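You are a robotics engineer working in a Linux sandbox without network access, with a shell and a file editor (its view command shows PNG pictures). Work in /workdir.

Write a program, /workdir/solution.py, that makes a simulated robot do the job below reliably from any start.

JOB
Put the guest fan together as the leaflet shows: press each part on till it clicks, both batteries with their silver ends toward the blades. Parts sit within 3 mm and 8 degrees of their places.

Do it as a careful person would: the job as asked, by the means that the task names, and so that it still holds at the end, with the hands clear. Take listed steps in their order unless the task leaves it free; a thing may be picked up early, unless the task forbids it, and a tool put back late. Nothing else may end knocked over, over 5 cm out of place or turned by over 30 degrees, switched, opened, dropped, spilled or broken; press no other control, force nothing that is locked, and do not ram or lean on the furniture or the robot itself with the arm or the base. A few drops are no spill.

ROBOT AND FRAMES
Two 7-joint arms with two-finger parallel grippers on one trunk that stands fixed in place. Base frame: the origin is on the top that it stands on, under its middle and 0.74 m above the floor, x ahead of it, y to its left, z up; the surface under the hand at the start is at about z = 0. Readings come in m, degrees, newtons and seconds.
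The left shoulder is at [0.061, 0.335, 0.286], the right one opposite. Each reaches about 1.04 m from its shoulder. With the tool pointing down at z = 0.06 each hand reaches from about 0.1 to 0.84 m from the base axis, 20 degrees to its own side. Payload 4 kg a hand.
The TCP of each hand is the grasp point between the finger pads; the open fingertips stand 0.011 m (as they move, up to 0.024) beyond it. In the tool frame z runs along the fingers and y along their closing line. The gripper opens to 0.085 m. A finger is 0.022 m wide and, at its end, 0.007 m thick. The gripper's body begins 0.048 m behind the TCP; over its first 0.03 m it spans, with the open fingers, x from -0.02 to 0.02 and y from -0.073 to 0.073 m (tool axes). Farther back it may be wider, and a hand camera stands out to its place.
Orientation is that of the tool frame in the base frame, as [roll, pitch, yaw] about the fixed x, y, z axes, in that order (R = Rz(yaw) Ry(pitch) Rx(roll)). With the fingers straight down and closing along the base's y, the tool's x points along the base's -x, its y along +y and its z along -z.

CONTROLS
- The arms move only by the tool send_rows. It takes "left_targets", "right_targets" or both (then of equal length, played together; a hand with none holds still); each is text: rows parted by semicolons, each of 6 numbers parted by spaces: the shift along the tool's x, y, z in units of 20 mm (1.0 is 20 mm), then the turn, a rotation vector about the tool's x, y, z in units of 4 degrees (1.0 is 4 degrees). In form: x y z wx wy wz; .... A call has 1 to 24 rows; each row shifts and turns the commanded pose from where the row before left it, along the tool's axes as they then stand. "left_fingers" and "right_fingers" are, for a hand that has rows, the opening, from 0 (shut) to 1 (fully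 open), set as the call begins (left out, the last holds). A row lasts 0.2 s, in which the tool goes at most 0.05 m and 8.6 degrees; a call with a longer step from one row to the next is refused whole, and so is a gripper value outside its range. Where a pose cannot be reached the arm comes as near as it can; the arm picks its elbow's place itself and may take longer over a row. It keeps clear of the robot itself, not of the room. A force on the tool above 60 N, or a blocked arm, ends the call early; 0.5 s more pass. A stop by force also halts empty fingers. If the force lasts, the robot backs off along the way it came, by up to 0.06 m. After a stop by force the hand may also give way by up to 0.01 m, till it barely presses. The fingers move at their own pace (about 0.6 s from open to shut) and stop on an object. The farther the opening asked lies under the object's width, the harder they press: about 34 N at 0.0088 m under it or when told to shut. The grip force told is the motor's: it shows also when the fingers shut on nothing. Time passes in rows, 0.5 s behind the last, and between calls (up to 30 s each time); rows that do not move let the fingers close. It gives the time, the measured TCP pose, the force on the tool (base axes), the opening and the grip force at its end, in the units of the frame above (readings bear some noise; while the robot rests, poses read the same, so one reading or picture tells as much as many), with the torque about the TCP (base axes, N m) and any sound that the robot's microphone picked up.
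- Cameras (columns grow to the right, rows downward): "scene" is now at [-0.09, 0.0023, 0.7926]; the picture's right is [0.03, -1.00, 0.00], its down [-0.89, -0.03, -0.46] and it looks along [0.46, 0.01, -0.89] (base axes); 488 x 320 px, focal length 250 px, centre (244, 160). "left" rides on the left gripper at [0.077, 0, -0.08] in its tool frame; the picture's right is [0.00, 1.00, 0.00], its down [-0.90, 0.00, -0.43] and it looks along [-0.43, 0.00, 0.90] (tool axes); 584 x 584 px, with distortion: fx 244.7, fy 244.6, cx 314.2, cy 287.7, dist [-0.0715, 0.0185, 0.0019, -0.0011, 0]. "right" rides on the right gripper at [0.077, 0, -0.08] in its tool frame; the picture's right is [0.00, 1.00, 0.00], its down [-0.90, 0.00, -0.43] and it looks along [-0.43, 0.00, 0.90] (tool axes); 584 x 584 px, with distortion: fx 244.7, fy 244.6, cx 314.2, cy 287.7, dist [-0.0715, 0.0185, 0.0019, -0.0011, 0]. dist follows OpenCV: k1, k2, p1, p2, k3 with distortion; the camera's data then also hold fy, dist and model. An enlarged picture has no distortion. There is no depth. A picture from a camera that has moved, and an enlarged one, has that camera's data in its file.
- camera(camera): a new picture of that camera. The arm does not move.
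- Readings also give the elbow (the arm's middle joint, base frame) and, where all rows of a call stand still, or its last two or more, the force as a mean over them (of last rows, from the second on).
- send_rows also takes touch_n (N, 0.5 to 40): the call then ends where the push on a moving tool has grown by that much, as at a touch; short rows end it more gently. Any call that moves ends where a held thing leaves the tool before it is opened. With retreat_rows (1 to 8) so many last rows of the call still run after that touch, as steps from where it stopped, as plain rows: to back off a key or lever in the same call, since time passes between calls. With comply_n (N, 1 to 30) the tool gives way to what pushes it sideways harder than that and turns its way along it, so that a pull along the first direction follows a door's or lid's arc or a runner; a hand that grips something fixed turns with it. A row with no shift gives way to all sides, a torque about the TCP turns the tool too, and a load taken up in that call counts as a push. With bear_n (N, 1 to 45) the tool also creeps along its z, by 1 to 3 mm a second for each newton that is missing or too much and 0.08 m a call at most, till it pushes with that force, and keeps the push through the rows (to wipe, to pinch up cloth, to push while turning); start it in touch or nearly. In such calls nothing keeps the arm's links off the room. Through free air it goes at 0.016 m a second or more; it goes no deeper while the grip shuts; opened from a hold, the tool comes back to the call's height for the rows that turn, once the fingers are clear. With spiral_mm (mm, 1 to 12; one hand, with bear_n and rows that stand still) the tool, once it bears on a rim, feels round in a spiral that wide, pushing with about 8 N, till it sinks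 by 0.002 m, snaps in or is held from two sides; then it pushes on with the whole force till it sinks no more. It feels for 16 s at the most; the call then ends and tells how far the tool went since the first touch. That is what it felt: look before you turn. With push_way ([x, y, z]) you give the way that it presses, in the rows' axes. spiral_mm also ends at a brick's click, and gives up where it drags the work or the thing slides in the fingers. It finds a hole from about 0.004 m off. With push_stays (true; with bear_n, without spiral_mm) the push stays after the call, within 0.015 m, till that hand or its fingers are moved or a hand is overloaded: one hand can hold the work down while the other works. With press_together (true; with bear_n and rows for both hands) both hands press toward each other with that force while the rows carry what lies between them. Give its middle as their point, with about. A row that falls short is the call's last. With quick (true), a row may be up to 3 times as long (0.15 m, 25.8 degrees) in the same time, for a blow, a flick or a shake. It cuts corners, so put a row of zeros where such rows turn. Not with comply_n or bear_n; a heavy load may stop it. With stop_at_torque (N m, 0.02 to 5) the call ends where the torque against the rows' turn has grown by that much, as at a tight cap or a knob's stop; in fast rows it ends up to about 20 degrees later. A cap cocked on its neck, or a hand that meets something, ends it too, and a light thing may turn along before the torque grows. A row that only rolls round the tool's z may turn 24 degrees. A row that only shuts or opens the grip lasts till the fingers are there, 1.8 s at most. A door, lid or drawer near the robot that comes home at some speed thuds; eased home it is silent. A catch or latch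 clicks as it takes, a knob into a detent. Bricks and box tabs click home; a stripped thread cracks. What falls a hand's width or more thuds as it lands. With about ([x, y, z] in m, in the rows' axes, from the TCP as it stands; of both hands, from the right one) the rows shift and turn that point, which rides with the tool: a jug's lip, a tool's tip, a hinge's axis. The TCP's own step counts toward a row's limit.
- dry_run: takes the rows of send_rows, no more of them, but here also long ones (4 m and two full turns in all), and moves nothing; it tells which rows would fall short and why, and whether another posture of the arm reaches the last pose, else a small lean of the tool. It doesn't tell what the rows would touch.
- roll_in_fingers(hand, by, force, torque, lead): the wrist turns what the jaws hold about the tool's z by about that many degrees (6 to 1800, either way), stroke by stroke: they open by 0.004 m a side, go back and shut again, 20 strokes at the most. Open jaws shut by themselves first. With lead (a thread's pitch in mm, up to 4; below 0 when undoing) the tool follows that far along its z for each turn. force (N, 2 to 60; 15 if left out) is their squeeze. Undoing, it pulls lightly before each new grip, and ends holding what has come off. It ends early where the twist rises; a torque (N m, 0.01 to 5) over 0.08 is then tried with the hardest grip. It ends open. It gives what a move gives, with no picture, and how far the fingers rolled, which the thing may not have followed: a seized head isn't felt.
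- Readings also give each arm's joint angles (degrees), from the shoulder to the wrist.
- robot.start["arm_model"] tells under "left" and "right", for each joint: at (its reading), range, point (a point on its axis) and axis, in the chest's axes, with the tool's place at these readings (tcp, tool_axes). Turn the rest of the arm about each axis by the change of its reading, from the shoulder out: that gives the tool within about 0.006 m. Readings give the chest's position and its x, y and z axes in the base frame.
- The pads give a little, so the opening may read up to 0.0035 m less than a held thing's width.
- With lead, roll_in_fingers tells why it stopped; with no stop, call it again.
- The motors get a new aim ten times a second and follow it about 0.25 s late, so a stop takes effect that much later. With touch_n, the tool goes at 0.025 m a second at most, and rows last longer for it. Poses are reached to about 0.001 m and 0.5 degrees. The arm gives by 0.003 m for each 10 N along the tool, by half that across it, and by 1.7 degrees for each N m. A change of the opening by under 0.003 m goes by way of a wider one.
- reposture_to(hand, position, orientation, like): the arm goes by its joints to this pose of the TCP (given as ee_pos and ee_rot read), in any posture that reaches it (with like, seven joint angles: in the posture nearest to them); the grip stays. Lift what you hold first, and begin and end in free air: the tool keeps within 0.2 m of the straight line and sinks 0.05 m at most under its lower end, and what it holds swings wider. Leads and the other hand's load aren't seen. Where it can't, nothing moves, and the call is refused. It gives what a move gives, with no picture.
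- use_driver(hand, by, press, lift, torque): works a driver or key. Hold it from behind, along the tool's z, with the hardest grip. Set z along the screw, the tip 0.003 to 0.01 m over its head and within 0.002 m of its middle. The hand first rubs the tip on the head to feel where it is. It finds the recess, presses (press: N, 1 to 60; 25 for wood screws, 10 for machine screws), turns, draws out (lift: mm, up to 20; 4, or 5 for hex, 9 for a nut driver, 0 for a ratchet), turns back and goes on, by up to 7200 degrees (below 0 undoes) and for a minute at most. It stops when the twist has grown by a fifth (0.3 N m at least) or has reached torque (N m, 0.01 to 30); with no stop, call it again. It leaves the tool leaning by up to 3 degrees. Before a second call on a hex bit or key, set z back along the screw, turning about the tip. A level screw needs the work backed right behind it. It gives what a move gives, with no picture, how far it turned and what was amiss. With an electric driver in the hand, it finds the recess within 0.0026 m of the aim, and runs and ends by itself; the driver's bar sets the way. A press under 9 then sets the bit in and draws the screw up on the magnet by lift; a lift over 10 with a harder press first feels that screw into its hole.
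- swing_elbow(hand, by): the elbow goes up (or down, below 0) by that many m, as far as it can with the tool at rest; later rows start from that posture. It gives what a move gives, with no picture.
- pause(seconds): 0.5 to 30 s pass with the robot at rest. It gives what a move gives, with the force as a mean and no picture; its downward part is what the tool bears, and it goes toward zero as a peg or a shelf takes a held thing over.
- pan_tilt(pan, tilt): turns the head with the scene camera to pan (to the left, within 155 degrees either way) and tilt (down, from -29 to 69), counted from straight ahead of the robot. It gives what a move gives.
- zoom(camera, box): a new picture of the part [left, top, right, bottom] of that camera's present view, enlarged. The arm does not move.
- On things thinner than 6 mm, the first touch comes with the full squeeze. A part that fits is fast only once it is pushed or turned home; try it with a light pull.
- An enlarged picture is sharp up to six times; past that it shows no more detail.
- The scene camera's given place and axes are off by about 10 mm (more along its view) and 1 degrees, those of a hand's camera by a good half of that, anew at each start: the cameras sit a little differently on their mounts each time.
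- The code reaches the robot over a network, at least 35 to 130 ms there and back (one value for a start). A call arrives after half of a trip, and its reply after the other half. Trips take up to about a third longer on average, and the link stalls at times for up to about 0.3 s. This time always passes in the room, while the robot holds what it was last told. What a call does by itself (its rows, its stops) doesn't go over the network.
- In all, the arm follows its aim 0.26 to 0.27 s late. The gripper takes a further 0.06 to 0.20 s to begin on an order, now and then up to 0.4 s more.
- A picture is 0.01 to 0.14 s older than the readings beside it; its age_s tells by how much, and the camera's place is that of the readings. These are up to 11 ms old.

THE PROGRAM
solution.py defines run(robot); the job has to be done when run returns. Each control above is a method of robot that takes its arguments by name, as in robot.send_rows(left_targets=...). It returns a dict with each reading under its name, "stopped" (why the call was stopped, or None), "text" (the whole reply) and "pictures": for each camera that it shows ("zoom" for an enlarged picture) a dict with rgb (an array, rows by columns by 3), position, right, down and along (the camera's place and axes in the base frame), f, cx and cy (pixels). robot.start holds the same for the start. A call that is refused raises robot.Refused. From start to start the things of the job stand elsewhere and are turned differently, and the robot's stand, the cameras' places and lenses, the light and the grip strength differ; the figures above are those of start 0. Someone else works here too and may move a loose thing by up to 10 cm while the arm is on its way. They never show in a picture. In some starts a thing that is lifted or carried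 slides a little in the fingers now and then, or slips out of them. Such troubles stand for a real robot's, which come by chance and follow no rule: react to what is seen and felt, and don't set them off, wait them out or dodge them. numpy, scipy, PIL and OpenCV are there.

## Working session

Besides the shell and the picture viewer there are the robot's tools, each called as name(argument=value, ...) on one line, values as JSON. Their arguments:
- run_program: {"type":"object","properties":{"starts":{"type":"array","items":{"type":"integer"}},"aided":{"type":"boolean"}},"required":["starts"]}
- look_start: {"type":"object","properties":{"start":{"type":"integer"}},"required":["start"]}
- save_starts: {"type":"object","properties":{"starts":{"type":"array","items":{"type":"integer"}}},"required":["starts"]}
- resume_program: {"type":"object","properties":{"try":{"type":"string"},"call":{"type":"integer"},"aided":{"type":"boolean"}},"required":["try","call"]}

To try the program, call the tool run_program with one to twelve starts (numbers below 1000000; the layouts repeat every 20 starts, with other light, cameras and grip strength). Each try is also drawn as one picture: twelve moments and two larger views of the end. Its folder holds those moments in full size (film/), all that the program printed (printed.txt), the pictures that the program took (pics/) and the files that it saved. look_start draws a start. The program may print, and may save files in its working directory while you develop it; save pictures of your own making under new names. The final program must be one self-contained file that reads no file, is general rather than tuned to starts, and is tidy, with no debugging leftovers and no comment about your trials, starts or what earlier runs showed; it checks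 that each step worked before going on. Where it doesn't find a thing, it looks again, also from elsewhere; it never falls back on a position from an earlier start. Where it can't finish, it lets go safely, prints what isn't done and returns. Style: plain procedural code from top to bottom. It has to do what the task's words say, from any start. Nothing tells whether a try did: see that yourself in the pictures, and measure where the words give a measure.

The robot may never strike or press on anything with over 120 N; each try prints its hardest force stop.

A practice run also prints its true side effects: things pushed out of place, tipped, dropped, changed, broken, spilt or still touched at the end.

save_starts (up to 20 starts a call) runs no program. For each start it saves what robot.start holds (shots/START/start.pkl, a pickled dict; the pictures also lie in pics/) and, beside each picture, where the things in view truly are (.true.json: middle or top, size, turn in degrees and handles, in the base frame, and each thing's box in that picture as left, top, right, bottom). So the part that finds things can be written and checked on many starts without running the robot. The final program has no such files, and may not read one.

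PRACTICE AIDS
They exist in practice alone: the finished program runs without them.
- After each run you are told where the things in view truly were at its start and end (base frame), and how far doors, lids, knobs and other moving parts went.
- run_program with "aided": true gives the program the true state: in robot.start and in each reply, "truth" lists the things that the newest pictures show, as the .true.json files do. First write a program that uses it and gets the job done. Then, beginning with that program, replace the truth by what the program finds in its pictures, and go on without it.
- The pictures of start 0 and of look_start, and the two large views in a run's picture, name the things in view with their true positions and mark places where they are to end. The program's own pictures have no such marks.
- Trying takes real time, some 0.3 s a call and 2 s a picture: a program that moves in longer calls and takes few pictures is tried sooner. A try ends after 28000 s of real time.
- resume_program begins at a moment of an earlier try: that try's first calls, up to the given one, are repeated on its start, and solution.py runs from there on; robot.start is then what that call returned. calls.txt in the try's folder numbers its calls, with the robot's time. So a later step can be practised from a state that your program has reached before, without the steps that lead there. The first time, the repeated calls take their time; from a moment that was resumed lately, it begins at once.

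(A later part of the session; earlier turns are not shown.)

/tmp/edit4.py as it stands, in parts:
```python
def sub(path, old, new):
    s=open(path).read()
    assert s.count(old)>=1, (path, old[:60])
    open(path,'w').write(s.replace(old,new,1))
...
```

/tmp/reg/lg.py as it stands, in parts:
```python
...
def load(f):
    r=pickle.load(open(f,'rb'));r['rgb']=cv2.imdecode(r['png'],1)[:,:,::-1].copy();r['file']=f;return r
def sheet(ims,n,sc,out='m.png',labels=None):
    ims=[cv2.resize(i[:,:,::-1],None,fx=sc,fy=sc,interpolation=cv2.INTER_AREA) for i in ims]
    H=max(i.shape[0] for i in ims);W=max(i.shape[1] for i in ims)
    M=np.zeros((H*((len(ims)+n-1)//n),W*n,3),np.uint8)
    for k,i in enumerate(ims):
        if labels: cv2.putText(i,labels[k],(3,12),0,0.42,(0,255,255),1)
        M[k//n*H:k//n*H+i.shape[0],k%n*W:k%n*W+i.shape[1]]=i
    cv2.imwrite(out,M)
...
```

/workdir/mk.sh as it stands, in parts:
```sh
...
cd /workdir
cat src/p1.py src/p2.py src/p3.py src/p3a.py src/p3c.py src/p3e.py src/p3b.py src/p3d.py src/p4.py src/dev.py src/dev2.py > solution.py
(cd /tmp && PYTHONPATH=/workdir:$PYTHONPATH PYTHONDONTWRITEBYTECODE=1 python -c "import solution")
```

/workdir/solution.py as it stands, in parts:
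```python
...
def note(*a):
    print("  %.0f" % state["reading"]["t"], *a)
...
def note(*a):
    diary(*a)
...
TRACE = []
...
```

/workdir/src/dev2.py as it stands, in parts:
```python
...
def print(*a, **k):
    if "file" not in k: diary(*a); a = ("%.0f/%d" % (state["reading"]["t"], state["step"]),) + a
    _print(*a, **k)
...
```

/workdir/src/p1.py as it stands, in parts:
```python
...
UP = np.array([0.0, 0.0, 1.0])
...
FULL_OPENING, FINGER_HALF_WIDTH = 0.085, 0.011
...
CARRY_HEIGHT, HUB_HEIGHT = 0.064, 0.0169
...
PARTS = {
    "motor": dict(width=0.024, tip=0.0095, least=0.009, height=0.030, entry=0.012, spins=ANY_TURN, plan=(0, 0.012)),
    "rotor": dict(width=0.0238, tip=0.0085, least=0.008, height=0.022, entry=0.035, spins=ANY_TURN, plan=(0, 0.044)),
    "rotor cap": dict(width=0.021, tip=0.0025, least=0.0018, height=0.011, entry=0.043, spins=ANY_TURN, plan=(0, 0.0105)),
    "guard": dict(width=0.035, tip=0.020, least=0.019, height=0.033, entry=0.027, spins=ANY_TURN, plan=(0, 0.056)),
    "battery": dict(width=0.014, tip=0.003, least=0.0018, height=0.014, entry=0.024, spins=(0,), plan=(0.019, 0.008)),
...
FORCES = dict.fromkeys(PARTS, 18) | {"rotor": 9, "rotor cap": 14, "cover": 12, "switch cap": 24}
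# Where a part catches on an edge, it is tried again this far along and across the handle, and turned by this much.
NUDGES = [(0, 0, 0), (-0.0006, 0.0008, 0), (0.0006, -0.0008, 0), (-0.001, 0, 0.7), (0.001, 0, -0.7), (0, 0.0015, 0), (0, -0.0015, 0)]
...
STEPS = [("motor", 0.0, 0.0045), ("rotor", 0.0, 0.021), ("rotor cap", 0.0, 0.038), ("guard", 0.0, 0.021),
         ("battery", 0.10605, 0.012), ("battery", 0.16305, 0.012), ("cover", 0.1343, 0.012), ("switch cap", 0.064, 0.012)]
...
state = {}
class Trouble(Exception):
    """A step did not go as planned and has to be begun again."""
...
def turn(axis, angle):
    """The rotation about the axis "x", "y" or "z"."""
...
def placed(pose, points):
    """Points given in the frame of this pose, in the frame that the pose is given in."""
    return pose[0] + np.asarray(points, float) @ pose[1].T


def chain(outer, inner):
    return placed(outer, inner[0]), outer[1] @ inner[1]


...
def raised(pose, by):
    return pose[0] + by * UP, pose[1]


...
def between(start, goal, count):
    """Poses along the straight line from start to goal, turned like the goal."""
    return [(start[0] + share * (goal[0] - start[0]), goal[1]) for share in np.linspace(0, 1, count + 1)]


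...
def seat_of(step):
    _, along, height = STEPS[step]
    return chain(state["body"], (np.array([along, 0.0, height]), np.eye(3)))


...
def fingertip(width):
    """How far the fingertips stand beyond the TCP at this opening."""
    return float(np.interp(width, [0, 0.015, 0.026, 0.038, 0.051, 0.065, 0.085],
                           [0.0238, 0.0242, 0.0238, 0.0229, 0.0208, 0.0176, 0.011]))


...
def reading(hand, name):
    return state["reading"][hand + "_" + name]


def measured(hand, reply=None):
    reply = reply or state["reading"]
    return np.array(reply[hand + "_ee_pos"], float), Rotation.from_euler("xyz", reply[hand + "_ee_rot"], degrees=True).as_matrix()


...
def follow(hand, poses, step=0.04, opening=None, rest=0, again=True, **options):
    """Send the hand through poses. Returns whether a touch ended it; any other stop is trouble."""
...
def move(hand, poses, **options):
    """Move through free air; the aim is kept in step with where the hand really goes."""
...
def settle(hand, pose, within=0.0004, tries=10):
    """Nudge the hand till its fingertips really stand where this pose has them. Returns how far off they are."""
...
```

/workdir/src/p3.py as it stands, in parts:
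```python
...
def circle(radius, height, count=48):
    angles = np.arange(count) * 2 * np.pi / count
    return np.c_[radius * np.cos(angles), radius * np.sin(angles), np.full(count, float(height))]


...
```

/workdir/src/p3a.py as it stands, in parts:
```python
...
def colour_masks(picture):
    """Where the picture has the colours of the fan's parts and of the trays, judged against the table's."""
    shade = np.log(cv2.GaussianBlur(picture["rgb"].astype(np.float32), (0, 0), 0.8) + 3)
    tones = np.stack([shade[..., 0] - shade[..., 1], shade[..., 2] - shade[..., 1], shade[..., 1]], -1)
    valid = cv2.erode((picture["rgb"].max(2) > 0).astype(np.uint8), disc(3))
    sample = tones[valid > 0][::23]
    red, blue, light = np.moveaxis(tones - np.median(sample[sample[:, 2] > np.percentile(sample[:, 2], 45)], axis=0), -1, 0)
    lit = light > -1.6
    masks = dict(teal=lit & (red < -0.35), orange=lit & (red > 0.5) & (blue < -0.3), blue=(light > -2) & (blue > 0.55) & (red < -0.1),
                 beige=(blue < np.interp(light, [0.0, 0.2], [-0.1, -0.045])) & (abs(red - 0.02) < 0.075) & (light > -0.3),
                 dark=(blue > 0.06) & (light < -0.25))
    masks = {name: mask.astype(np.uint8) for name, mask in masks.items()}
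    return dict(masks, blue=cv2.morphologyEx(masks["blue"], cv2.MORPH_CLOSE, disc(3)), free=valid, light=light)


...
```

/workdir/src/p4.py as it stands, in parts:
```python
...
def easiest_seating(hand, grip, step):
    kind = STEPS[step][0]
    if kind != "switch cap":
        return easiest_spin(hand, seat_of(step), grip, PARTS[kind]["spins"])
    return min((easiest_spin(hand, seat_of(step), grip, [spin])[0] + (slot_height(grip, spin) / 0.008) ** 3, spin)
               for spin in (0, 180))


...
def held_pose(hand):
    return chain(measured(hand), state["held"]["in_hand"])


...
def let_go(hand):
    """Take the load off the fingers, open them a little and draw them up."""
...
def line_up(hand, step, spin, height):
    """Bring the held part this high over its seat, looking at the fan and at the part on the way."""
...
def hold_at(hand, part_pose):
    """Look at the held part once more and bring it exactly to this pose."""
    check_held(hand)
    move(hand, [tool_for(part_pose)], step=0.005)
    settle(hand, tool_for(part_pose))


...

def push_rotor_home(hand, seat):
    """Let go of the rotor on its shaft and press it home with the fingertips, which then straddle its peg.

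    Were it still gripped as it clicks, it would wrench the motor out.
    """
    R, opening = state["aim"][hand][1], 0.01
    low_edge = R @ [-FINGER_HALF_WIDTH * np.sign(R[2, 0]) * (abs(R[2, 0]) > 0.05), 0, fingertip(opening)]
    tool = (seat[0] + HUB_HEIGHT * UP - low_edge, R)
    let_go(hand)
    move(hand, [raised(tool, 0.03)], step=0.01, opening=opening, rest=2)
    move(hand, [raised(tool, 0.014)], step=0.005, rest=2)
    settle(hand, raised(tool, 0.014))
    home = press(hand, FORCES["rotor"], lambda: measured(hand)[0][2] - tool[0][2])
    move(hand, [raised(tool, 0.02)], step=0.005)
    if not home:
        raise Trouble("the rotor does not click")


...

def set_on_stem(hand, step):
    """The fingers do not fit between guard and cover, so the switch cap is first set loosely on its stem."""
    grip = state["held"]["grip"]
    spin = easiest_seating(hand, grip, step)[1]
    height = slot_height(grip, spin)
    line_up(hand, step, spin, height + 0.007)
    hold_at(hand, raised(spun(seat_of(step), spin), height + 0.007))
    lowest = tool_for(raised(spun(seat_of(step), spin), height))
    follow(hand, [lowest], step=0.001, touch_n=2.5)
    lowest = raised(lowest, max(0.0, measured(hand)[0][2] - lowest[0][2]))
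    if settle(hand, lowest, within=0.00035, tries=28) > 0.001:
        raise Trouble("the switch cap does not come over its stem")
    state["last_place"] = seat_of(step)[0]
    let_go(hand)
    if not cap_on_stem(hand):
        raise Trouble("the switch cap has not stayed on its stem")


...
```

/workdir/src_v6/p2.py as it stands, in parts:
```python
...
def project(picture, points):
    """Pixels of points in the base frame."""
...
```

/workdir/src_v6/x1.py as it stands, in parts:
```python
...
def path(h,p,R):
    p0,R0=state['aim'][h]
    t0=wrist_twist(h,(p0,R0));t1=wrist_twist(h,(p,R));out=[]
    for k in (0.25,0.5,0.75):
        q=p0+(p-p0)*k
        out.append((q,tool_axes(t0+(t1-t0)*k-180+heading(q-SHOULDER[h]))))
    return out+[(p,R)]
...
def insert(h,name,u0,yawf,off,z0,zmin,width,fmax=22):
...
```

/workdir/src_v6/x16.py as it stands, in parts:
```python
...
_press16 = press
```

```bash
cd /workdir; awk '$2>=1 && $2<=3' runs/056_start211/diary.txt | grep -v found | cut -c1-300 | sed 's/  */ /g' | tail -32; echo; awk '$2==2' runs/056_start213/diary.txt | grep -v found | cut -c1-300| sed 's/  */ /g' | tail -8; echo;  awk '$2==7' runs/056_start215/diary.txt | grep -v found | cut -c1-300| sed 's/  */ /g'
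```

```text
185 1 survey [402. 82. 0.] [('tray', [342, -187, 0]), ('tray', [368, 394, 0]), ('guard', [450, 438, 5]), ('cover', [283, -142, 5]), ('rotor', [357, 225, 0]), ('battery', [284, -262, 5]), ('battery', [499, -31, 0]), ('switch cap', [191, -80, 0]), ('rotor cap', [200, 354, 0])]
203 1 fit fallen rotor [0.75] [356.7 224.9 0.2] yaw48.0 tilt0.2 
217 1 fit rotor [0.65] [356.6 224.8 -0. ] yaw47.8 tilt0.0 T[-0.3 0.2 0. ] yaw-143 tilt0
219 1 fit rotor [0.63 0.55] [356.5 224.9 0. ] yaw47.8 tilt0.0 T[-0.2 0.1 -0. ] yaw-143 tilt0
226 1 held rotor 0.61 [-0.6 0.1 -0.1 0.7] T[-0.3 0.4 -0.4] yaw-144 tilt0 w23.6
232 1 fit body [0.85] [402.1 81.6 0. ] yaw179.3 tilt0.0 T[ 0.6 -0.1 -0. ] yaw-0 tilt0
232 1 held rotor 0.62 [-0.6 0.2 -0.1 0.6] T[-1.1 0. 0.3] yaw-143 tilt1 w23.6
232 1 skim 42 [ 63. -109. 63.]
237 1 seat 0.73 [0.2 0.1] yaw-0.0 T[ 0.6 -0.1 -0. ] yaw-0 tilt0 T[ 0.4 -0.2 0. ] yaw-0 tilt0
237 1 held rotor 0.61 [-0.6 0.2 -0.1 0.5] T[-0.3 -0.1 0.4] yaw-144 tilt1 w23.6
248 1 rotor set 5.2 [0.2, 0.9, -0.3]
267 1 pressed True left 1.1:1,-0,3 0.4:-1,0,2* 0.4:-1,-0,2*
269 2 plan rotor cap 4.0 right (0, -15, -0.003, 0.021) 150 
289 2 fit rotor cap [0.89] [197.3 353.8 -0. ] yaw0.6 tilt0.0 T[-0.3 -0.8 0. ] yaw25 tilt0
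291 2 fit rotor cap [0.89 0.69] [197.3 353.9 -0. ] yaw0.6 tilt0.0 T[-0.3 -0.9 0. ] yaw25 tilt0
297 2 held rotor cap 0.76 [-0.1 0.3 0.1 0.5] T[-0.6 1. 0.4] yaw25 tilt1 w20.8
303 2 fit body [0.86] [401.7 81.9 -0. ] yaw179.0 tilt0.0 T[0.2 0.2 0. ] yaw-0 tilt0
303 2 held rotor cap 0.81 [-0.3 0.4 0.1 -0. ] T[-0.2 0.9 0.1] yaw25 tilt1 w20.8
303 2 skim 50 [ 44. -72. 64.]
307 2 seat 0.73 [-0.1 -0.1] yaw0.1 T[0.2 0.2 0. ] yaw-0 tilt0 T[0.3 0.3 0. ] yaw-0 tilt0
307 2 held rotor cap 0.80 [-0.3 0.4 0.1 0.2] T[-0.5 1. 0.7] yaw25 tilt1 w20.8
320 2 heard: snap, pop 1
321 2 pressed True right 1.4:0,0,1 1.3:0,0,3 1.3:0,-0,5 1.2:-0,0,7 1.2:0,0,8 -0.0:0,-0,8* 0.1:1,-1,3*
340 3 fit guard [0.77] [449.5 439.1 4.9] yaw0.6 tilt0.0 T[-0.5 -0.1 0.1] yaw55 tilt0
342 3 fit guard [0.76 0.72] [449.4 439.1 4.9] yaw0.6 tilt0.0 T[-0.4 -0.1 0.1] yaw55 tilt0
351 3 held guard 0.72 [-0.6 0. -0.3 -0.2] T[-0.9 1.1 -0.3] yaw55 tilt0 w34.2
357 3 fit body [0.85] [403. 83.1 -0. ] yaw179.7 tilt0.0 T[0.5 0.1 0. ] yaw0 tilt0
357 3 held guard 0.71 [-0.7 0.1 -0.2 -0.4] T[-1.9 0.2 0.2] yaw55 tilt0 w34.2
357 3 skim 56 [ 63. -108. 65.]
363 3 seat 0.00 [0. 0.] yaw0.0 T[0.5 0.1 0. ] yaw0 tilt0 T[0.5 0.1 0. ] yaw0 tilt0
363 3 held guard 0.76 [-0.7 0.1 -0.2 -0.3] T[-0.7 -0.4 -0.3] yaw55 tilt0 w34.2
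373 3 pressed True left 1.1:1,-1,3 0.2:0,1,4* 0.2:0,1,4*

191 2 held rotor cap 0.78 [ 1.3 0.9 0.1 -0.5] T[1.9 0.8 0.2] yaw-160 tilt0 w20.9
197 2 fit body [0.79] [278.3 60.3 0. ] yaw-81.9 tilt0.0 T[ 0.6 0.5 -0. ] yaw-0 tilt0
197 2 held rotor cap 0.75 [1.4 0.9 0.1 0.4] T[0.9 0.8 0.6] yaw-160 tilt1 w20.9
197 2 skim 50 [ 43. -73. 63.]
202 2 seat 0.76 [-0.1 0.1] yaw0.0 T[ 0.6 0.5 -0. ] yaw-0 tilt0 T[ 0.7 0.4 -0. ] yaw-0 tilt0
202 2 held rotor cap 0.76 [1.4 0.9 0.2 0.4] T[1.4 1.3 0.4] yaw-159 tilt0 w20.9
221 2 INJECTED drop of rotor cap [ 2. -1. 34.]
221 2 Trying again: injected

1028 7 plan switch cap 3.4 left (0, -8, -0.0042, 0.014) 180 stopover
1048 7 fit switch cap [0.78] [ 167.7 -319.8 -0. ] yaw1.9 tilt0.0 T[ 0.3 -0.2 0. ] yaw-85 tilt0
1050 7 fit switch cap [0.73 0.56] [ 167.7 -319.7 -0. ] yaw1.9 tilt0.0 T[ 0.3 -0.3 0. ] yaw-85 tilt0
1058 7 held switch cap 0.60 [-0.7 1.4 0.1 -0.1] T[-0.9 0.7 0.1] yaw-85 tilt1 w14.2
1082 7 fit fallen switch cap [0.88] [ 361.7 -140.3 4.6] yaw-48.9 tilt0.2 
1082 7 plan switch cap 4.3 right (0, -8, -0.0042, 0.014) 195 
1101 7 fit switch cap [0.9] [ 361.4 -140.7 5. ] yaw-48.9 tilt0.0 T[ 0.6 -0.3 0. ] yaw-155 tilt0
1103 7 fit switch cap [0.89 0.81] [ 361.4 -140.6 5. ] yaw-48.9 tilt0.0 T[ 0.6 -0.4 0. ] yaw-155 tilt0
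1109 7 held switch cap 0.76 [ 0.3 0.4 0.2 -1. ] T[ 1.3 0.6 -0.2] yaw-155 tilt0 w13.7
1119 7 fit body [0.76] [233.8 132.4 0. ] yaw-79.1 tilt0.0 T[ 1.3 0.1 -0. ] yaw0 tilt0
1119 7 held switch cap 0.70 [ 0.3 0.4 0.1 -0.3] T[ 0. 1.1 -0.3] yaw-155 tilt1 w13.7
1119 7 skim 44 [109. 75. 64.]
1126 7 seat 0.70 [0.1 0.1] yaw0.1 T[ 1.3 0.1 -0. ] yaw0 tilt0 T[ 1.2 0.2 -0. ] yaw-0 tilt0
1126 7 held switch cap 0.71 [ 0.5 0.5 -0.1 0.1] T[ 0. 0.7 -0.4] yaw-156 tilt0 w13.7
1138 7 orange 12 0
1138 7 Trying again: the switch cap has not stayed on its stem
1170 7 fit body [0.81] [233.5 132.4 0. ] yaw-79.0 tilt0.0 T[ 1.4 0.4 -0. ] yaw-0 tilt0
1170 7 survey [234. 132. 0.] [('tray', [319, -229, 0]), ('tray', [322, 338, 0]), ('switch cap', [252, 70, 0])]
1182 7 fit fallen switch cap [0.62] [246. 69.6 12.8] yaw4.8 tilt0.6 
1182 7 poke 1.2 right [ 0.54 0. -0.84]
1197 7 fit body [0.58] [233.1 133.6 0. ] yaw-78.9 tilt0.0 T[ 2.6 0.6 -0. ] yaw-0 tilt0
1204 7 seat 0.66 [2. 0.2] yaw-0.0 T[ 2.6 0.6 -0. ] yaw-0 tilt0 T[ 0.6 0.4 -0. ] yaw-0 tilt0
1231 7 pressed True right 1.3:1,-1,1 1.1:1,1,4 1.1:1,0,3 1.0:-0,1,5 0.8:0,-1,7 0.8:-1,-1,7 0.4:-1,-0,8 0.3:-0,-1,8 0.2:1,-2,10 -0.3:-0,-1,11* -0.1:1,-0,4*
```

```bash
cd /workdir; cat src/x16.py | cut -c1-220; ls runs | grep -E "^05[0-3]" | tr '\n' ' '; for d in runs/05[0-3]*; do echo "$d: $(grep -c . $d/printed.txt) $(tail -n 3 $d/printed.txt | cut -c1-200 | tr '\n' '|')"; done | cut -c1-330
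```

```text
_call16 = call
def call(control, **a):
    r = _call16(control, **a)
    for l in r["text"].splitlines():
        if l.startswith("heard") and (state["step"] > 1 or "pop" in l): print(l, "F", round(max(r[h + "_wrist_force"][2] for h in HANDS), 1))
    return r
def zs(hand):
    call("camera", camera=hand)
    return [(NAMES[t["name"]][:7], t["centre"][2], t["tilt"], round(t["yaw"])) for t in state["truth"] if t["name"] in NAMES and np.linalg.norm(np.array(t["centre"][:2]) - state["body"][0][:2]) < 0.08 and NAMES[t["name"]
_fit16 = fit_part
def fit_part(step, careful):
    _fit16(step, careful)
    if step >= LAST and clicked(): state["step"] = 9
def pull(hand, by=0.008):
    here = state["aim"][hand]
    follow(hand, [raised(measured(hand), by)], step=0.002, rest=3)
    print("pulled", by, round(push(hand), 2), zs(hand))
    return here
def shove(hand, force, above_seat):
    out = []
    for _ in range(40):
        out.append("%.1f:%.0f" % (above_seat() * 1e3, push(hand)))
        if push(hand) > force or above_seat() < -0.004: break
        follow(hand, [raised(state["aim"][hand], -0.001)], rest=1)
    print("shove", " ".join(out), zs(hand))
def moment(hand, P):
    F, T = np.array(reading(hand, "wrist_force")), np.array(reading(hand, "torque"))
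    return T + np.cross(measured(hand)[0] - P, F)
def popped(): return any("pop" in s for s in state["heard"])
def lever(hand, P, way, n=25, by=0.0003):
    out = []
    for _ in range(n):
        follow(hand, [(state["aim"][hand][0] + by * way, state["aim"][hand][1])], rest=4)
        out.append("%.1f,%.1f,%.0f:%.0f" % (*reading(hand, "wrist_force"), np.linalg.norm(moment(hand, P)[:2]) * 1e3))
        if popped(): break
    print("lever", " ".join(out))
def tips_press(hand, force, above_seat, kind):
    held, grip = state["held"], state["held"]["grip"]
    seat = seat_of(state["step"])
    follow(hand, [raised(state["aim"][hand], -above_seat() + 0.002)], step=0.001, touch_n=1.5)
    hold = state["aim"][hand]
    set_fingers(hand, grip["width"] + 0.008)
    state["held"] = None
    move(hand, [raised(hold, 0.02)], step=0.008)
    opening = 0.008 if kind == "rotor" else 0.0
    R = tool_axes(tool_yaw(hold[1]))
    top = seat[0] + {"rotor": 0.0169, "rotor cap": 0.0111}[kind] * UP
    tool = (top + fingertip(opening) * UP, R)
    move(hand, [raised(tool, 0.012)], step=0.005, opening=opening, rest=4)
    settle(hand, raised(tool, 0.012))
    r = _press16(hand, force, lambda: measured(hand)[0][2] - tool[0][2])
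    state["held"] = held
    return r, tool
def wrench(hand):
    return "%.1f,%.1f,%.0f:%.0f,%.0f" % (*reading(hand, "wrist_force"), *(moment(hand, seat_of(0)[0])[:2] * 1e3))
_press16 = press
050_start151 050_start154 051_start151 051_start154 051_start155 051_start158 052_start151 052_start154 052_start155 052_start158 052_start160 053_start154 053_start155 053_start158 053_start160 runs/050_start151: 24 238/0 lifted 0.04 [('body', 0.05, 0, 180), ('motor', 0.056, 0, -178)]|252/0 shove 1.1:-2 1.0:-1 -0.7:-0 -1.2:1 -1.3:4 -1.2:4 -1.2:6 -1.2:8 -1.2:10 -1.2:13 -1.2:14 [('body', 0.013, 0, 180), ('motor', 0.019, 0, -178)]|266/10 The fan is put together.|
runs/050_start154: 23 228/0 lifted 0.04 [('body', 0.05, 0, -52), ('motor', 0.056, 0, -121)]|242/0 shove 0.9:-0 -0.2:-1 -0.4:-0 -1.9:-0 -2.1:2 -2.1:3 -2.1:5 -2.1:8 -2.1:10 -2.1:14 -2.1:18 [('body', 0.013, 0, -52), ('motor', 0.019, 0, -121)]|255/10 The fan is put together.|
runs/051_start151: 7 192/1 down -2.1,2.1,10:-118,-59 -1.6,1.8,11:-62,-32 -0.2,0.5,12:-4,32|192/1 side  [('body', 0.013, 0, 179), ('motor', 0.019, 1, -178), ('rotor', 0.032, 1, -99)]|205/10 The fan is put together.|
runs/051_start154: 8 264/1 down -1.6,-1.5,10:29,-64 -1.2,-0.6,9:-13,-21 -1.5,-2.6,11:153,-68 -2.3,-2.5,14:78,-125 -1.2,-1.3,16:16,-57|264/1 side  [('body', 0.013, 0, -77), ('motor', 0.019, 0, -131), ('rotor', 0.032, 0, -11)]|278/10 The fan is put together.|
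runs/051_start155: 7 193/1 down -1.1,-1.8,9:49,-31 -1.1,-1.9,11:16,-53 -1.5,-2.9,14:86,-11|193/1 side  [('body', 0.013, 0, -80), ('motor', 0.019, 1, -89), ('rotor', 0.032, 1, -58)]|207/10 The fan is put together.|
runs/051_start158: 8 233/1 down -1.1,2.0,8:-3,-24 -1.9,1.2,10:-17,-70 -1.7,1.5,13:-54,-18 -1.3,0.9,15:-16,-25|233/1 side  [('body', 0.013, 0, -88), ('motor', 0.019, 1, -16), ('rotor', 0.032, 1, 104)]|247/10 The fan is put together.|
runs/052_start151: 8 319/2 down 0.7|0,-0,0.2:51 0.7|-0,0,3.1:55 0.6|1,0,2.8:67 0.6|0,-0,4.2:40 0.5|0,0,4.7:26 0.5|0,0,4.3:33 0.5|0,-0,5.1:10 0.5|-0,-0,5.8:43 0.3|1,-0,6.2:15 0.3|0,-0,6.0:44 0.3|-0,0,7.7:31 0.3|1,-0,7.9:14|322/2 pulled 0.007 -0.2 [('body', 0.013, 0, 179), ('motor', 0.026, 0, -178), ('rotor', 0.039, 0, -100), ('ro
runs/052_start154: 7 256/2 down 1.1|-0,-0,3.3:24 1.3|-0,-2,3.0:87 1.2|-0,0,3.1:7 1.2|0,0,4.7:3 1.1|0,-0,4.8:33 1.0|-1,-1,5.4:71 1.0|-0,-2,6.9:49 1.0|0,-2,6.6:111 0.9|1,-0,8.2:12 0.9|-0,-2,9.4:119 -0.1|-0,-2,7.9:47* ('roto|258/2 pulled 0.007 -0.1 [('body', 0.013, 0, -52), ('motor', 0.026, 0, -123), ('rotor', 0.039, 0, -120), ('ro
runs/052_start155: 7 258/2 down 1.4|0,0,0.9:15 1.4|1,0,2.5:62 1.4|1,-1,3.1:64 1.4|-0,-0,2.8:51 1.4|0,-0,2.9:47 1.4|0,-1,4.3:51 1.3|1,-0,5.6:55 1.3|-1,-1,6.4:62 1.3|-0,-2,6.6:55 1.2|-1,-3,8.8:72 1.2|-0,-1,8.5:74 1.2|2,-3,8|261/2 pulled 0.007 -0.2 [('body', 0.013, 0, -80), ('motor', 0.026, 1, -89), ('rotor', 0.04, 1, -58), ('rotor
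runs/052_start158: 7 241/2 down 1.7|-0,-0,0.3:30 1.6|-0,0,2.8:64 1.6|-0,-1,2.7:46 1.6|-1,-0,1.8:37 1.6|-1,-1,4.3:55 1.6|1,-1,4.2:109 1.6|-1,-1,4.8:53 1.5|-2,-1,5.8:103 1.6|-1,-1,6.1:45 1.4|-0,-1,6.6:40 1.4|1,-2,8.8:80 1.4|243/2 pulled 0.007 -0.5 [('body', 0.013, 0, -89), ('motor', 0.026, 0, 156), ('rotor', 0.039, 0, 165), ('roto
runs/052_start160: 8 236/2 down 1.8|-0,1,-0.2:29 1.8|0,1,-0.3:75 1.6|0,-0,1.7:57 1.6|0,1,2.5:26 1.6|1,-0,5.3:59 1.6|-0,-0,5.6:28 1.6|0,-2,5.6:91 1.5|-0,-2,8.3:81 1.4|-0,-1,8.8:58 1.5|-0,-1,7.5:54 1.4|1,-2,8.8:46 1.3|-0,-3|239/2 pulled 0.007 0.4 [('body', 0.013, 0, -12), ('motor', 0.025, 0, -48), ('rotor', 0.039, 0, -80), ('rotor
runs/053_start154: 4 329/2 down 1.6|0,-0,3:3 1.6|-0,0,3:4 1.5|0,1,4:2 1.5|-0,-0,5:5 1.5|1,0,5:4 1.5|-0,0,6:5 1.5|0,-1,7:2 1.5|-0,-0,9:2 1.5|0,0,7:2 1.4|0,1,10:3 1.4|0,0,10:1 0.3|-1,-0,8:10* 0.3|0,0,9:5* 0.3|-0,-1,9:1* 0.3|331/2 heard: pop F 14.3|344/10 The fan is put together.|
runs/053_start155: 4 273/2 heard: pop F 12.4|273/2 down 1.6|-1,1,1:4 1.4|1,-0,2:9 1.4|0,-0,3:3 1.3|0,0,4:8 1.4|0,-1,6:7 1.4|1,-2,7:10 1.3|1,0,7:4 1.3|1,-0,6:7 1.3|-1,-1,7:6 0.2|-1,-0,8:5* 0.2|-1,0,8:1* 0.2|-0,-1,10:4* 0.2|-1,-1,10:6* 0.1|0,-0,9:|288/10 The fan is put together.|
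runs/053_start158: 4 285/2 down 1.8|0,0,0:2 2.0|0,-0,2:1 2.0|-0,-0,3:3 2.0|-1,0,3:8 1.9|0,-1,3:7 1.9|-1,-0,6:4 1.7|-0,-1,6:3 1.7|1,0,6:4 1.6|-2,0,7:6 1.6|1,0,7:12 1.5|-0,1,10:4 1.5|0,-0,9:3 0.7|-0,-1,10:2* 0.7|-1,-1,10:2*|287/2 heard: pop F 13.9|300/10 The fan is put together.|
runs/053_start160: 5 312/2 down 1.5|-0,-0,0:2 1.5|-0,0,1:1 1.5|0,0,3:1 1.5|0,0,3:5 1.4|1,-1,5:6 1.4|0,-1,7:4 1.4|0,-1,6:6 1.4|0,1,7:2 1.4|0,-1,6:6 1.4|0,-1,7:5 1.4|0,-0,7:2 1.3|-1,-0,10:5 0.4|-1,0,9:11* 0.4|-1,-0,9:5* 0.4|314/2 heard: pop F 6.0|326/10 The fan is put together.|
```

```bash
cd /workdir; grep -h orange runs/056*/diary.txt | tr '\n' ';'; cat > /tmp/v.py <<'E'
import sys; sys.path.insert(0,'/workdir')
from tv import *
ims=[]
for f in sorted(glob.glob('runs/056_start*/log*stem.pkl')):
    r=load(f); state.update(body=r['body'],step=7)
    top = placed(seat_of(7), circle(0.003, 0.013, 12))
    px=project(r,top).mean(0); im=r['rgb'].copy()
    print(f[5:18],im[int(px[1]),int(px[0])],np.median(im.reshape(-1,3),0))
    for p in project(r,top): cv2.circle(im,tuple(int(v) for v in p),1,(0,255,0),-1)
    ims.append(cv2.resize(im,(300,300)))
sheet(ims,3,1)
E
python /tmp/v.py
```

```text
927 7 orange 12 11;637 7 orange 12 5;898 7 orange 12 12;595 7 orange 12 12;806 7 orange 12 11;1138 7 orange 12 0;056_start210/ [120  59  31] [107.  98.  72.]
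056_start211/ [112  53  26] [92. 86. 66.]
056_start212/ [82 36 14] [112. 101.  78.]
056_start213/ [112  48  20] [119. 107.  84.]
056_start214/ [133  58  24] [116. 103.  78.]
056_start215/ [77 38 20] [85. 85. 68.]
```

View /workdir/m.png

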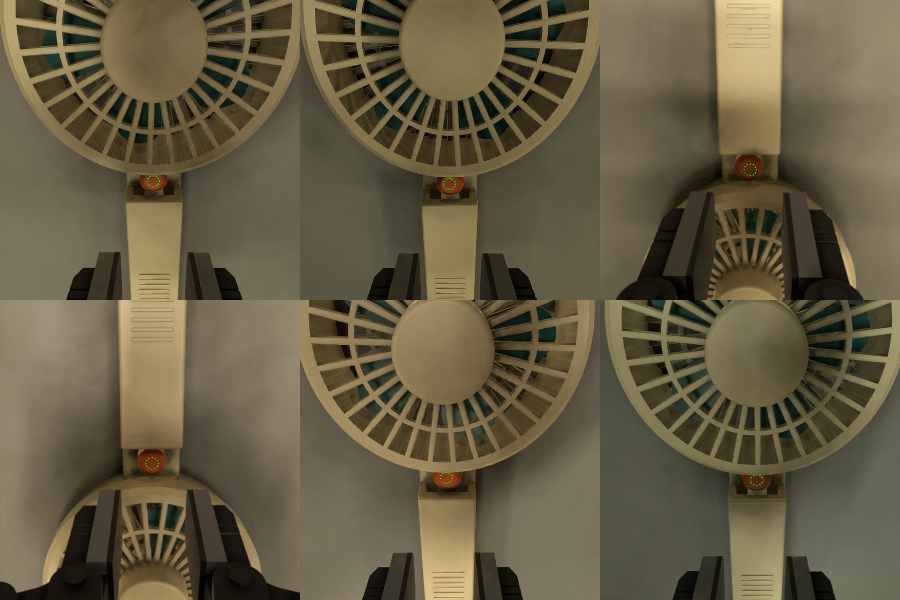

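```bash
cd /workdir; cat > /tmp/e5.py <<'E'
exec(open('/tmp/edit4.py').read())
sub('src/p3a.py','(red > 0.5) & (blue < -0.3)','(red > 0.45) & (blue < -0.12)')
between('src/p4.py','def push_rotor_home','def set_on_stem','''def push_home(hand, kind, seat):
    """Let go of the rotor or of its cap and press it home with the fingertips. Gripped as it clicks, it would wrench the motor out.

    The fingers straddle the rotor's peg, and touch the middle of the cap with one corner.
    """
    R, opening, top = state["aim"][hand][1], 0.01, HUB_HEIGHT
    if kind == "rotor cap":
        R, opening, top = R @ turn("y", 8 * (abs(R[2, 0]) < 0.1)) @ turn("x", 8), 0.0, PARTS[kind]["height"]
    slope = np.sign(R[2, :2]) * (abs(R[2, :2]) > 0.05)
    tool = (seat[0] + top * UP - R @ [-FINGER_HALF_WIDTH * slope[0], -0.006 * slope[1], fingertip(opening)], R)
    let_go(hand)
    move(hand, [raised(tool, 0.03)], step=0.01, opening=opening, rest=2)
    move(hand, [raised(tool, 0.014)], step=0.005, rest=2)
    settle(hand, raised(tool, 0.014))
    home = press(hand, FORCES[kind], lambda: measured(hand)[0][2] - tool[0][2])
    move(hand, [raised(tool, 0.02)], step=0.005)
    if not home:
        raise Trouble("the %s does not click" % kind)


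def press_on(hand, step):
    """Press the held part home and let go of it."""
    kind, _, seat_height = STEPS[step]
    height = PARTS[kind]["entry"] + 0.005 - seat_height
    for nudges in (NUDGES[:3], NUDGES):
        spin = easiest_seating(hand, state["held"]["grip"], step)[1]
        line_up(hand, step, spin, height)
        seat = seat_of(step)
        for along, across, twist in nudges:
            hold_at(hand, chain(seat, (np.array([along, across, height]), turn("z", spin + twist))))
            before = state["aim"][hand]
            if kind in LET_GO_AT:
                follow(hand, [raised(before, LET_GO_AT[kind] - height)], step=0.001, touch_n=2.5)
                note("set", kind, round((held_pose(hand)[0][2] - seat[0][2]) * 1e3, 1), reading(hand, "wrist_force"))
                if held_pose(hand)[0][2] - seat[0][2] < LET_GO_AT[kind] + 0.0025:
                    push_home(hand, kind, seat)
                    return
            elif press(hand, FORCES[kind], lambda: held_pose(hand)[0][2] - seat[0][2]):
                let_go(hand)
                return
            move(hand, [before], step=0.004, rest=2)
    raise Trouble("the %s does not click" % kind)


''')
sub('src/p1.py','''# Where a part catches''','''# The parts that are let go of before they are pressed, and how far above their seats.
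LET_GO_AT = {"rotor": 0.005, "rotor cap": 0.002}
# Where a part catches''')
E
python /tmp/e5.py; ./mk.sh; cat src/x16.py >> solution.py; cat >> solution.py <<'E'
LAST = 2
def press(hand, force, above_seat):
    r = _press16(hand, force, above_seat)
    if state["step"] == 2 and r:
        print("cap trace", " ".join(TRACE), "loose" * state["came_loose"])
        state["clicked"] = False
        _press16(hand, 17, above_seat)
        print("harder", " ".join(TRACE), "loose" * state["came_loose"])
        state["clicked"] = True
    return r
E
```

```text
(no output)
```

run_program(starts=[211,216,217,218,219,220], aided=true)

```text
start 211: the program ran to its end; ended at 320 s after 223 calls; force stops 0; side effects: none; picture: runs/057_start211/film.png
truly, at the start (base frame, m): fan body middle [0.329, 0.083, 0.013], turned 179.0 degrees; fan motor middle [0.526, 0.184, 0.015], turned -133.0 degrees; five-blade rotor middle [0.303, 0.432, 0.016], turned -90.0 degrees; rotor cap middle [0.197, 0.353, 0.006], turned 26.0 degrees; fan guard middle [0.449, 0.439, 0.021], turned 56.0 degrees; blue battery middle [0.502, -0.031, 0.007], turned 11.0 degrees; blue battery middle [0.285, -0.264, 0.012], turned -58.0 degrees; battery cover middle [0.283, -0.144, 0.014], turned 115.0 degrees; switch cap middle [0.19, -0.081, 0.006], turned -43.0 degrees; fan head tray middle [0.371, 0.395, 0.006], turned -90.0 degrees; fan handle tray middle [0.347, -0.188, 0.006], turned -87.0 degrees; guest fan leaflet middle [0.663, 0.171, 0.133], turned -91.0 degrees
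truly, at the end (base frame, m): fan body middle [0.329, 0.084, 0.013], turned -180.0 degrees; fan motor middle [0.402, 0.084, 0.019], turned -179.0 degrees; five-blade rotor middle [0.402, 0.081, 0.032], turned -99.0 degrees; rotor cap middle [0.402, 0.084, 0.044], turned 55.0 degrees; fan guard middle [0.449, 0.439, 0.021], turned 56.0 degrees; blue battery middle [0.502, -0.031, 0.007], turned 11.0 degrees; blue battery middle [0.285, -0.264, 0.012], turned -58.0 degrees; battery cover middle [0.283, -0.144, 0.014], turned 115.0 degrees
274/2 heard: snap F 11.2
275/2 cap trace 1.1:1,-0,1 1.0:0,-1,2 0.8:1,-1,4 0.7:-1,-0,5 0.6:-0,0,6 0.6:0,-1,7 -0.2:1,-1,8 -0.2:-0,-1,8 -0.4:0,1,9 -0.4:0,-1,9 -0.8:0,1,11* -0.2:1,-1,4* 
298/2 heard: pop F 11.4
309/2 harder -0.2:1,-0,3 -0.3:-1,0,5 -0.3:-0,1,5 -0.4:-0,-1,6 -0.5:2,1,9 -0.5:2,-1,8 -0.6:0,1,9 -0.6:0,-0,9 -0.6:0,1,9 -0.7:0,-1,11 -0.8:-0,1,13 -0.8:-0,-1,13 -1.1:0,0,11 -1.2:0,-0,14 -1.1:0,-1,15 -1.1:1,-0,16 -1.2:1,0,16 -1.3:-0,1,19 -0.5:0,1,5 loose
320/10 Not done: a part was heard to pop out of its clips after it had clicked in.

start 216: the program ran to its end; ended at 289 s after 197 calls; force stops 0; side effects: none; picture: runs/057_start216/film.png
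truly, at the start (base frame, m): fan body middle [0.334, 0.065, 0.013], turned -95.0 degrees; fan motor middle [0.214, 0.171, 0.015], turned -100.0 degrees; five-blade rotor middle [0.274, 0.295, 0.016], turned 96.0 degrees; rotor cap middle [0.435, 0.109, 0.006], turned 178.0 degrees; fan guard middle [0.415, 0.322, 0.021], turned 11.0 degrees; blue battery middle [0.504, -0.006, 0.007], turned -47.0 degrees; blue battery middle [0.229, -0.087, 0.007], turned 9.0 degrees; battery cover middle [0.402, -0.214, 0.014], turned -87.0 degrees; switch cap middle [0.26, -0.311, 0.011], turned -164.0 degrees; fan handle tray middle [0.334, -0.237, 0.006], turned -87.0 degrees; guest fan leaflet middle [0.655, 0.07, 0.133], turned -86.0 degrees; fan head tray middle [0.339, 0.342, 0.006], turned -87.0 degrees
truly, at the end (base frame, m): fan body middle [0.334, 0.067, 0.013], turned -96.0 degrees; fan motor middle [0.341, 0.139, 0.019], turned -32.0 degrees; five-blade rotor middle [0.338, 0.14, 0.032], turned 172.0 degrees; rotor cap middle [0.341, 0.139, 0.044], turned -83.0 degrees; fan guard middle [0.415, 0.322, 0.021], turned 11.0 degrees; blue battery middle [0.504, -0.006, 0.007], turned -47.0 degrees; blue battery middle [0.229, -0.087, 0.007], turned 9.0 degrees; battery cover middle [0.402, -0.214, 0.014], turned -87.0 degrees
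243/2 heard: snap F 8.9
245/2 cap trace 1.1:0,-1,2 1.1:-0,-0,2 0.9:1,1,3 0.9:-1,1,4 0.8:0,-0,5 0.7:-0,-1,6 0.3:-0,0,7 0.3:-0,0,8 -0.1:0,-1,8 -0.4:0,0,9* 0.1:0,0,1* 
278/2 harder 0.1:0,0,1 0.0:0,-1,2 -0.2:1,-0,4 -0.2:1,-1,4 -0.1:-1,0,4 -0.2:-0,-1,6 -0.3:1,-0,6 -0.3:1,0,7 -0.4:1,-0,9 -0.4:0,0,8 -0.5:0,-1,10 -0.6:1,-0,11 -0.6:0,-1,12 -0.6:1,1,14 -0.6:0,-0,13 -0.6:1,-0,14 -0.7:0,-0,18 -0.1:-1,0,2 
289/10 The fan is put together.

start 217: the program ran to its end; ended at 272 s after 197 calls; force stops 0; side effects: none; picture: runs/057_start217/film.png
truly, at the start (base frame, m): fan body middle [0.324, 0.049, 0.013], turned -88.0 degrees; fan motor middle [0.121, 0.099, 0.015], turned 146.0 degrees; five-blade rotor middle [0.252, 0.334, 0.016], turned -44.0 degrees; rotor cap middle [0.178, 0.181, 0.006], turned -60.0 degrees; fan guard middle [0.39, 0.356, 0.021], turned -94.0 degrees; blue battery middle [0.421, -0.234, 0.012], turned 54.0 degrees; blue battery middle [0.146, -0.195, 0.007], turned -9.0 degrees; battery cover middle [0.126, -0.057, 0.009], turned -145.0 degrees; switch cap middle [0.385, -0.346, 0.011], turned -138.0 degrees; guest fan leaflet middle [0.59, -0.005, 0.133], turned -91.0 degrees; fan handle tray middle [0.329, -0.242, 0.006], turned -90.0 degrees; fan head tray middle [0.325, 0.35, 0.006], turned -94.0 degrees
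truly, at the end (base frame, m): fan body middle [0.325, 0.049, 0.013], turned -89.0 degrees; fan motor middle [0.324, 0.122, 0.019], turned -136.0 degrees; five-blade rotor middle [0.327, 0.122, 0.032], turned 6.0 degrees; rotor cap middle [0.324, 0.122, 0.044], turned 19.0 degrees; fan guard middle [0.39, 0.356, 0.021], turned -94.0 degrees; blue battery middle [0.421, -0.234, 0.012], turned 54.0 degrees; blue battery middle [0.146, -0.195, 0.007], turned -9.0 degrees; battery cover middle [0.126, -0.057, 0.009], turned -145.0 degrees
226/2 heard: snap F 9.0
227/2 cap trace 1.0:0,-1,2 0.8:0,-1,4 0.8:-1,2,4 0.7:0,0,6 0.7:-1,0,5 0.5:1,0,7 0.5:1,0,7 -0.0:0,-2,8 -0.3:-2,0,9* -0.0:-0,0,4* 
261/2 harder -0.0:0,0,4 -0.0:-1,0,2 -0.1:-1,0,4 -0.2:1,-2,5 -0.2:-0,-1,5 -0.3:0,-1,8 -0.4:1,-0,8 -0.4:1,-1,10 -0.7:1,-0,12 -0.7:2,1,11 -0.7:0,0,13 -0.7:0,-0,12 -0.8:0,-1,14 -0.8:1,-1,14 -0.8:0,-1,15 -0.8:-1,1,16 -0.8:0,0,17 -0.9:0,-1,19 -0.3:-1,1,4 
272/10 The fan is put together.

start 218: the program ran to its end; ended at 381 s after 272 calls; force stops 0; side effects: none; picture: runs/057_start218/film.png
truly, at the start (base frame, m): fan body middle [0.356, 0.031, 0.013], turned -89.0 degrees; fan motor middle [0.459, 0.227, 0.02], turned 80.0 degrees; five-blade rotor middle [0.217, 0.09, 0.011], turned 82.0 degrees; rotor cap middle [0.22, 0.178, 0.006], turned 20.0 degrees; fan guard middle [0.439, 0.347, 0.021], turned 9.0 degrees; blue battery middle [0.252, -0.036, 0.007], turned -30.0 degrees; blue battery middle [0.433, -0.208, 0.012], turned -99.0 degrees; battery cover middle [0.394, -0.335, 0.014], turned -58.0 degrees; switch cap middle [0.275, -0.396, 0.011], turned 91.0 degrees; fan head tray middle [0.376, 0.298, 0.006], turned -91.0 degrees; guest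 fan leaflet middle [0.659, 0.016, 0.133], turned -91.0 degrees; fan handle tray middle [0.332, -0.288, 0.006], turned -84.0 degrees
truly, at the end (base frame, m): fan body middle [0.355, 0.03, 0.013], turned -88.0 degrees; fan motor middle [0.352, 0.103, 0.019], turned -88.0 degrees; five-blade rotor middle [0.349, 0.103, 0.032], turned 165.0 degrees; rotor cap middle [0.352, 0.103, 0.044], turned 112.0 degrees; fan guard middle [0.439, 0.347, 0.021], turned 9.0 degrees; blue battery middle [0.252, -0.036, 0.007], turned -30.0 degrees; blue battery middle [0.433, -0.208, 0.012], turned -99.0 degrees; battery cover middle [0.394, -0.335, 0.014], turned -58.0 degrees
110/0 Trying again: the motor has slid in the fingers
114/0 Trying again: stopped in row 9 (right hand): the held thing left the tool; the commanded pose is now the measured one
342/2 heard: snap F 9.9
344/2 cap trace 1.3:-0,-0,2 1.1:-0,-1,5 1.1:0,-0,4 1.0:-1,0,6 1.0:0,-0,6 0.8:-0,0,8 0.8:1,-0,7 0.1:1,0,8 -0.5:0,-0,10* -0.1:1,0,3* 
372/2 harder -0.2:0,-1,4 -0.2:0,-0,2 -0.3:0,-0,5 -0.3:-1,1,6 -0.3:0,1,6 -0.4:-1,1,9 -0.5:0,0,9 -0.5:0,1,10 -0.6:1,1,11 -0.7:0,-0,12 -0.7:0,-1,13 -0.7:-1,-1,14 -0.7:-0,-0,15 -0.7:1,0,15 -0.8:2,-1,18 -0.2:-1,0,4 
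381/10 The fan is put together.

start 219: the program ran to its end; ended at 282 s after 214 calls; force stops 0; side effects: none; picture: runs/057_start219/film.png
truly, at the start (base frame, m): fan body middle [0.358, -0.04, 0.013], turned -90.0 degrees; fan motor middle [0.355, 0.147, 0.02], turned -14.0 degrees; five-blade rotor middle [0.263, 0.276, 0.016], turned 162.0 degrees; rotor cap middle [0.231, -0.043, 0.006], turned 11.0 degrees; fan guard middle [0.412, 0.251, 0.021], turned -91.0 degrees; blue battery middle [0.456, -0.017, 0.007], turned 177.0 degrees; blue battery middle [0.255, -0.117, 0.007], turned -138.0 degrees; battery cover middle [0.464, -0.36, 0.014], turned 64.0 degrees; switch cap middle [0.39, -0.317, 0.011], turned 88.0 degrees; fan head tray middle [0.347, 0.242, 0.006], turned -91.0 degrees; guest fan leaflet middle [0.637, 0.092, 0.133], turned -90.0 degrees; fan handle tray middle [0.377, -0.322, 0.006], turned -93.0 degrees
truly, at the end (base frame, m): fan body middle [0.359, -0.039, 0.013], turned -91.0 degrees; fan motor middle [0.361, 0.034, 0.019], turned 2.0 degrees; five-blade rotor middle [0.36, 0.031, 0.032], turned -111.0 degrees; rotor cap middle [0.361, 0.034, 0.044], turned 102.0 degrees; fan guard middle [0.412, 0.251, 0.021], turned -91.0 degrees; blue battery middle [0.456, -0.017, 0.007], turned 177.0 degrees; blue battery middle [0.255, -0.117, 0.007], turned -138.0 degrees; battery cover middle [0.464, -0.36, 0.014], turned 64.0 degrees; switch cap middle [0.39, -0.317, 0.011], turned 88.0 degrees
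240/2 heard: snap F 9.3
242/2 cap trace 1.0:1,-1,0 0.9:1,0,2 0.9:0,-1,2 0.7:1,0,4 0.6:-1,-0,4 0.5:0,-1,6 0.1:-1,-1,7 -0.3:0,-1,8 -0.4:0,0,8 -0.6:0,-1,9* -0.2:1,-1,3* 
272/2 harder -0.2:1,-1,3 -0.2:0,-0,3 -0.2:0,-0,4 -0.4:-1,-1,6 -0.4:0,0,6 -0.4:1,-0,8 -0.5:1,-2,8 -0.6:-1,-1,9 -0.7:1,-1,12 -0.8:-1,-2,14 -0.8:2,-1,14 -0.7:1,-2,14 -0.8:1,-1,16 -0.9:1,-1,16 -0.9:0,-1,17 -0.9:2,1,19 -0.3:1,1,5 
282/10 The fan is put together.

start 220: the program ran to its end; ended at 278 s after 202 calls; force stops 0; side effects: none; picture: runs/057_start220/film.png
truly, at the start (base frame, m): fan body middle [0.274, 0.043, 0.013], turned -12.0 degrees; fan motor middle [0.2, 0.162, 0.015], turned -36.0 degrees; five-blade rotor middle [0.301, 0.343, 0.016], turned -105.0 degrees; rotor cap middle [0.451, 0.095, 0.006], turned 92.0 degrees; fan guard middle [0.436, 0.305, 0.021], turned -90.0 degrees; blue battery middle [0.361, -0.285, 0.012], turned -111.0 degrees; blue battery middle [0.466, -0.041, 0.007], turned -99.0 degrees; battery cover middle [0.31, -0.097, 0.009], turned -30.0 degrees; switch cap middle [0.46, -0.112, 0.006], turned 24.0 degrees; fan head tray middle [0.371, 0.295, 0.006], turned -90.0 degrees; guest fan leaflet middle [0.626, -0.011, 0.133], turned -91.0 degrees; fan handle tray middle [0.335, -0.306, 0.006], turned -92.0 degrees
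truly, at the end (base frame, m): fan body middle [0.277, 0.042, 0.013], turned -12.0 degrees; fan motor middle [0.206, 0.058, 0.019], turned -48.0 degrees; five-blade rotor middle [0.206, 0.055, 0.032], turned -80.0 degrees; rotor cap middle [0.206, 0.058, 0.044], turned 65.0 degrees; fan guard middle [0.436, 0.305, 0.021], turned -90.0 degrees; blue battery middle [0.361, -0.285, 0.012], turned -111.0 degrees; blue battery middle [0.466, -0.041, 0.007], turned -99.0 degrees; battery cover middle [0.31, -0.097, 0.009], turned -30.0 degrees; switch cap middle [0.46, -0.112, 0.006], turned 24.0 degrees
242/2 heard: snap F 9.4
243/2 cap trace 1.1:0,0,1 0.8:-1,-1,5 0.8:-0,-1,4 0.6:-0,1,7 0.6:-1,0,7 0.2:-1,2,8 -0.7:-1,1,9* -0.5:-1,1,4* 
253/2 heard: pop F 11.4
266/2 harder -0.5:-2,1,6 -0.5:-1,0,5 -0.6:0,-1,8 -0.6:-1,-0,7 -0.7:-1,-2,10 -0.9:1,0,11 -1.0:0,0,10 -1.0:-0,-0,12 -1.1:-0,-1,12 -1.2:-0,-0,16 -1.3:-0,-1,16 -1.4:-1,1,18 -0.5:1,-0,8 loose
278/10 Not done: a part was heard to pop out of its clips after it had clicked in.
```

```bash
cd /workdir; for s in 211:275 216:245 217:227 218:344 219:242 220:243; do d=runs/057_start${s%:*}; echo -n "$s: "; awk -v t=${s#*:} '{for(i=1;i<=NF;i++) if($i ~ /^[0-9.]+$/ && i>1){tt=$i;break}} {print}' $d/calls.txt | grep -E " (${s#*:}|$((${s#*:}-1)))\.[0-9]" | cut -c1-90 | tr '\n' '|'; echo; done; sed -n 150,153p runs/057_start216/calls.txt | cut -c1-250
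```

```text
211:275: 198 275.4 s send_rows|
216:245: 174 244.7 s send_rows|
217:227: 172 226.0 s send_rows|173 227.4 s send_rows|
218:344: 251 343.6 s send_rows|252 344.9 s send_rows|
219:242: 192 241.8 s send_rows|
220:243: 184 242.8 s send_rows|
150 206.3 s send_rows
151 207.2 s send_rows
152 208.0 s send_rows
153 208.9 s send_rows
```

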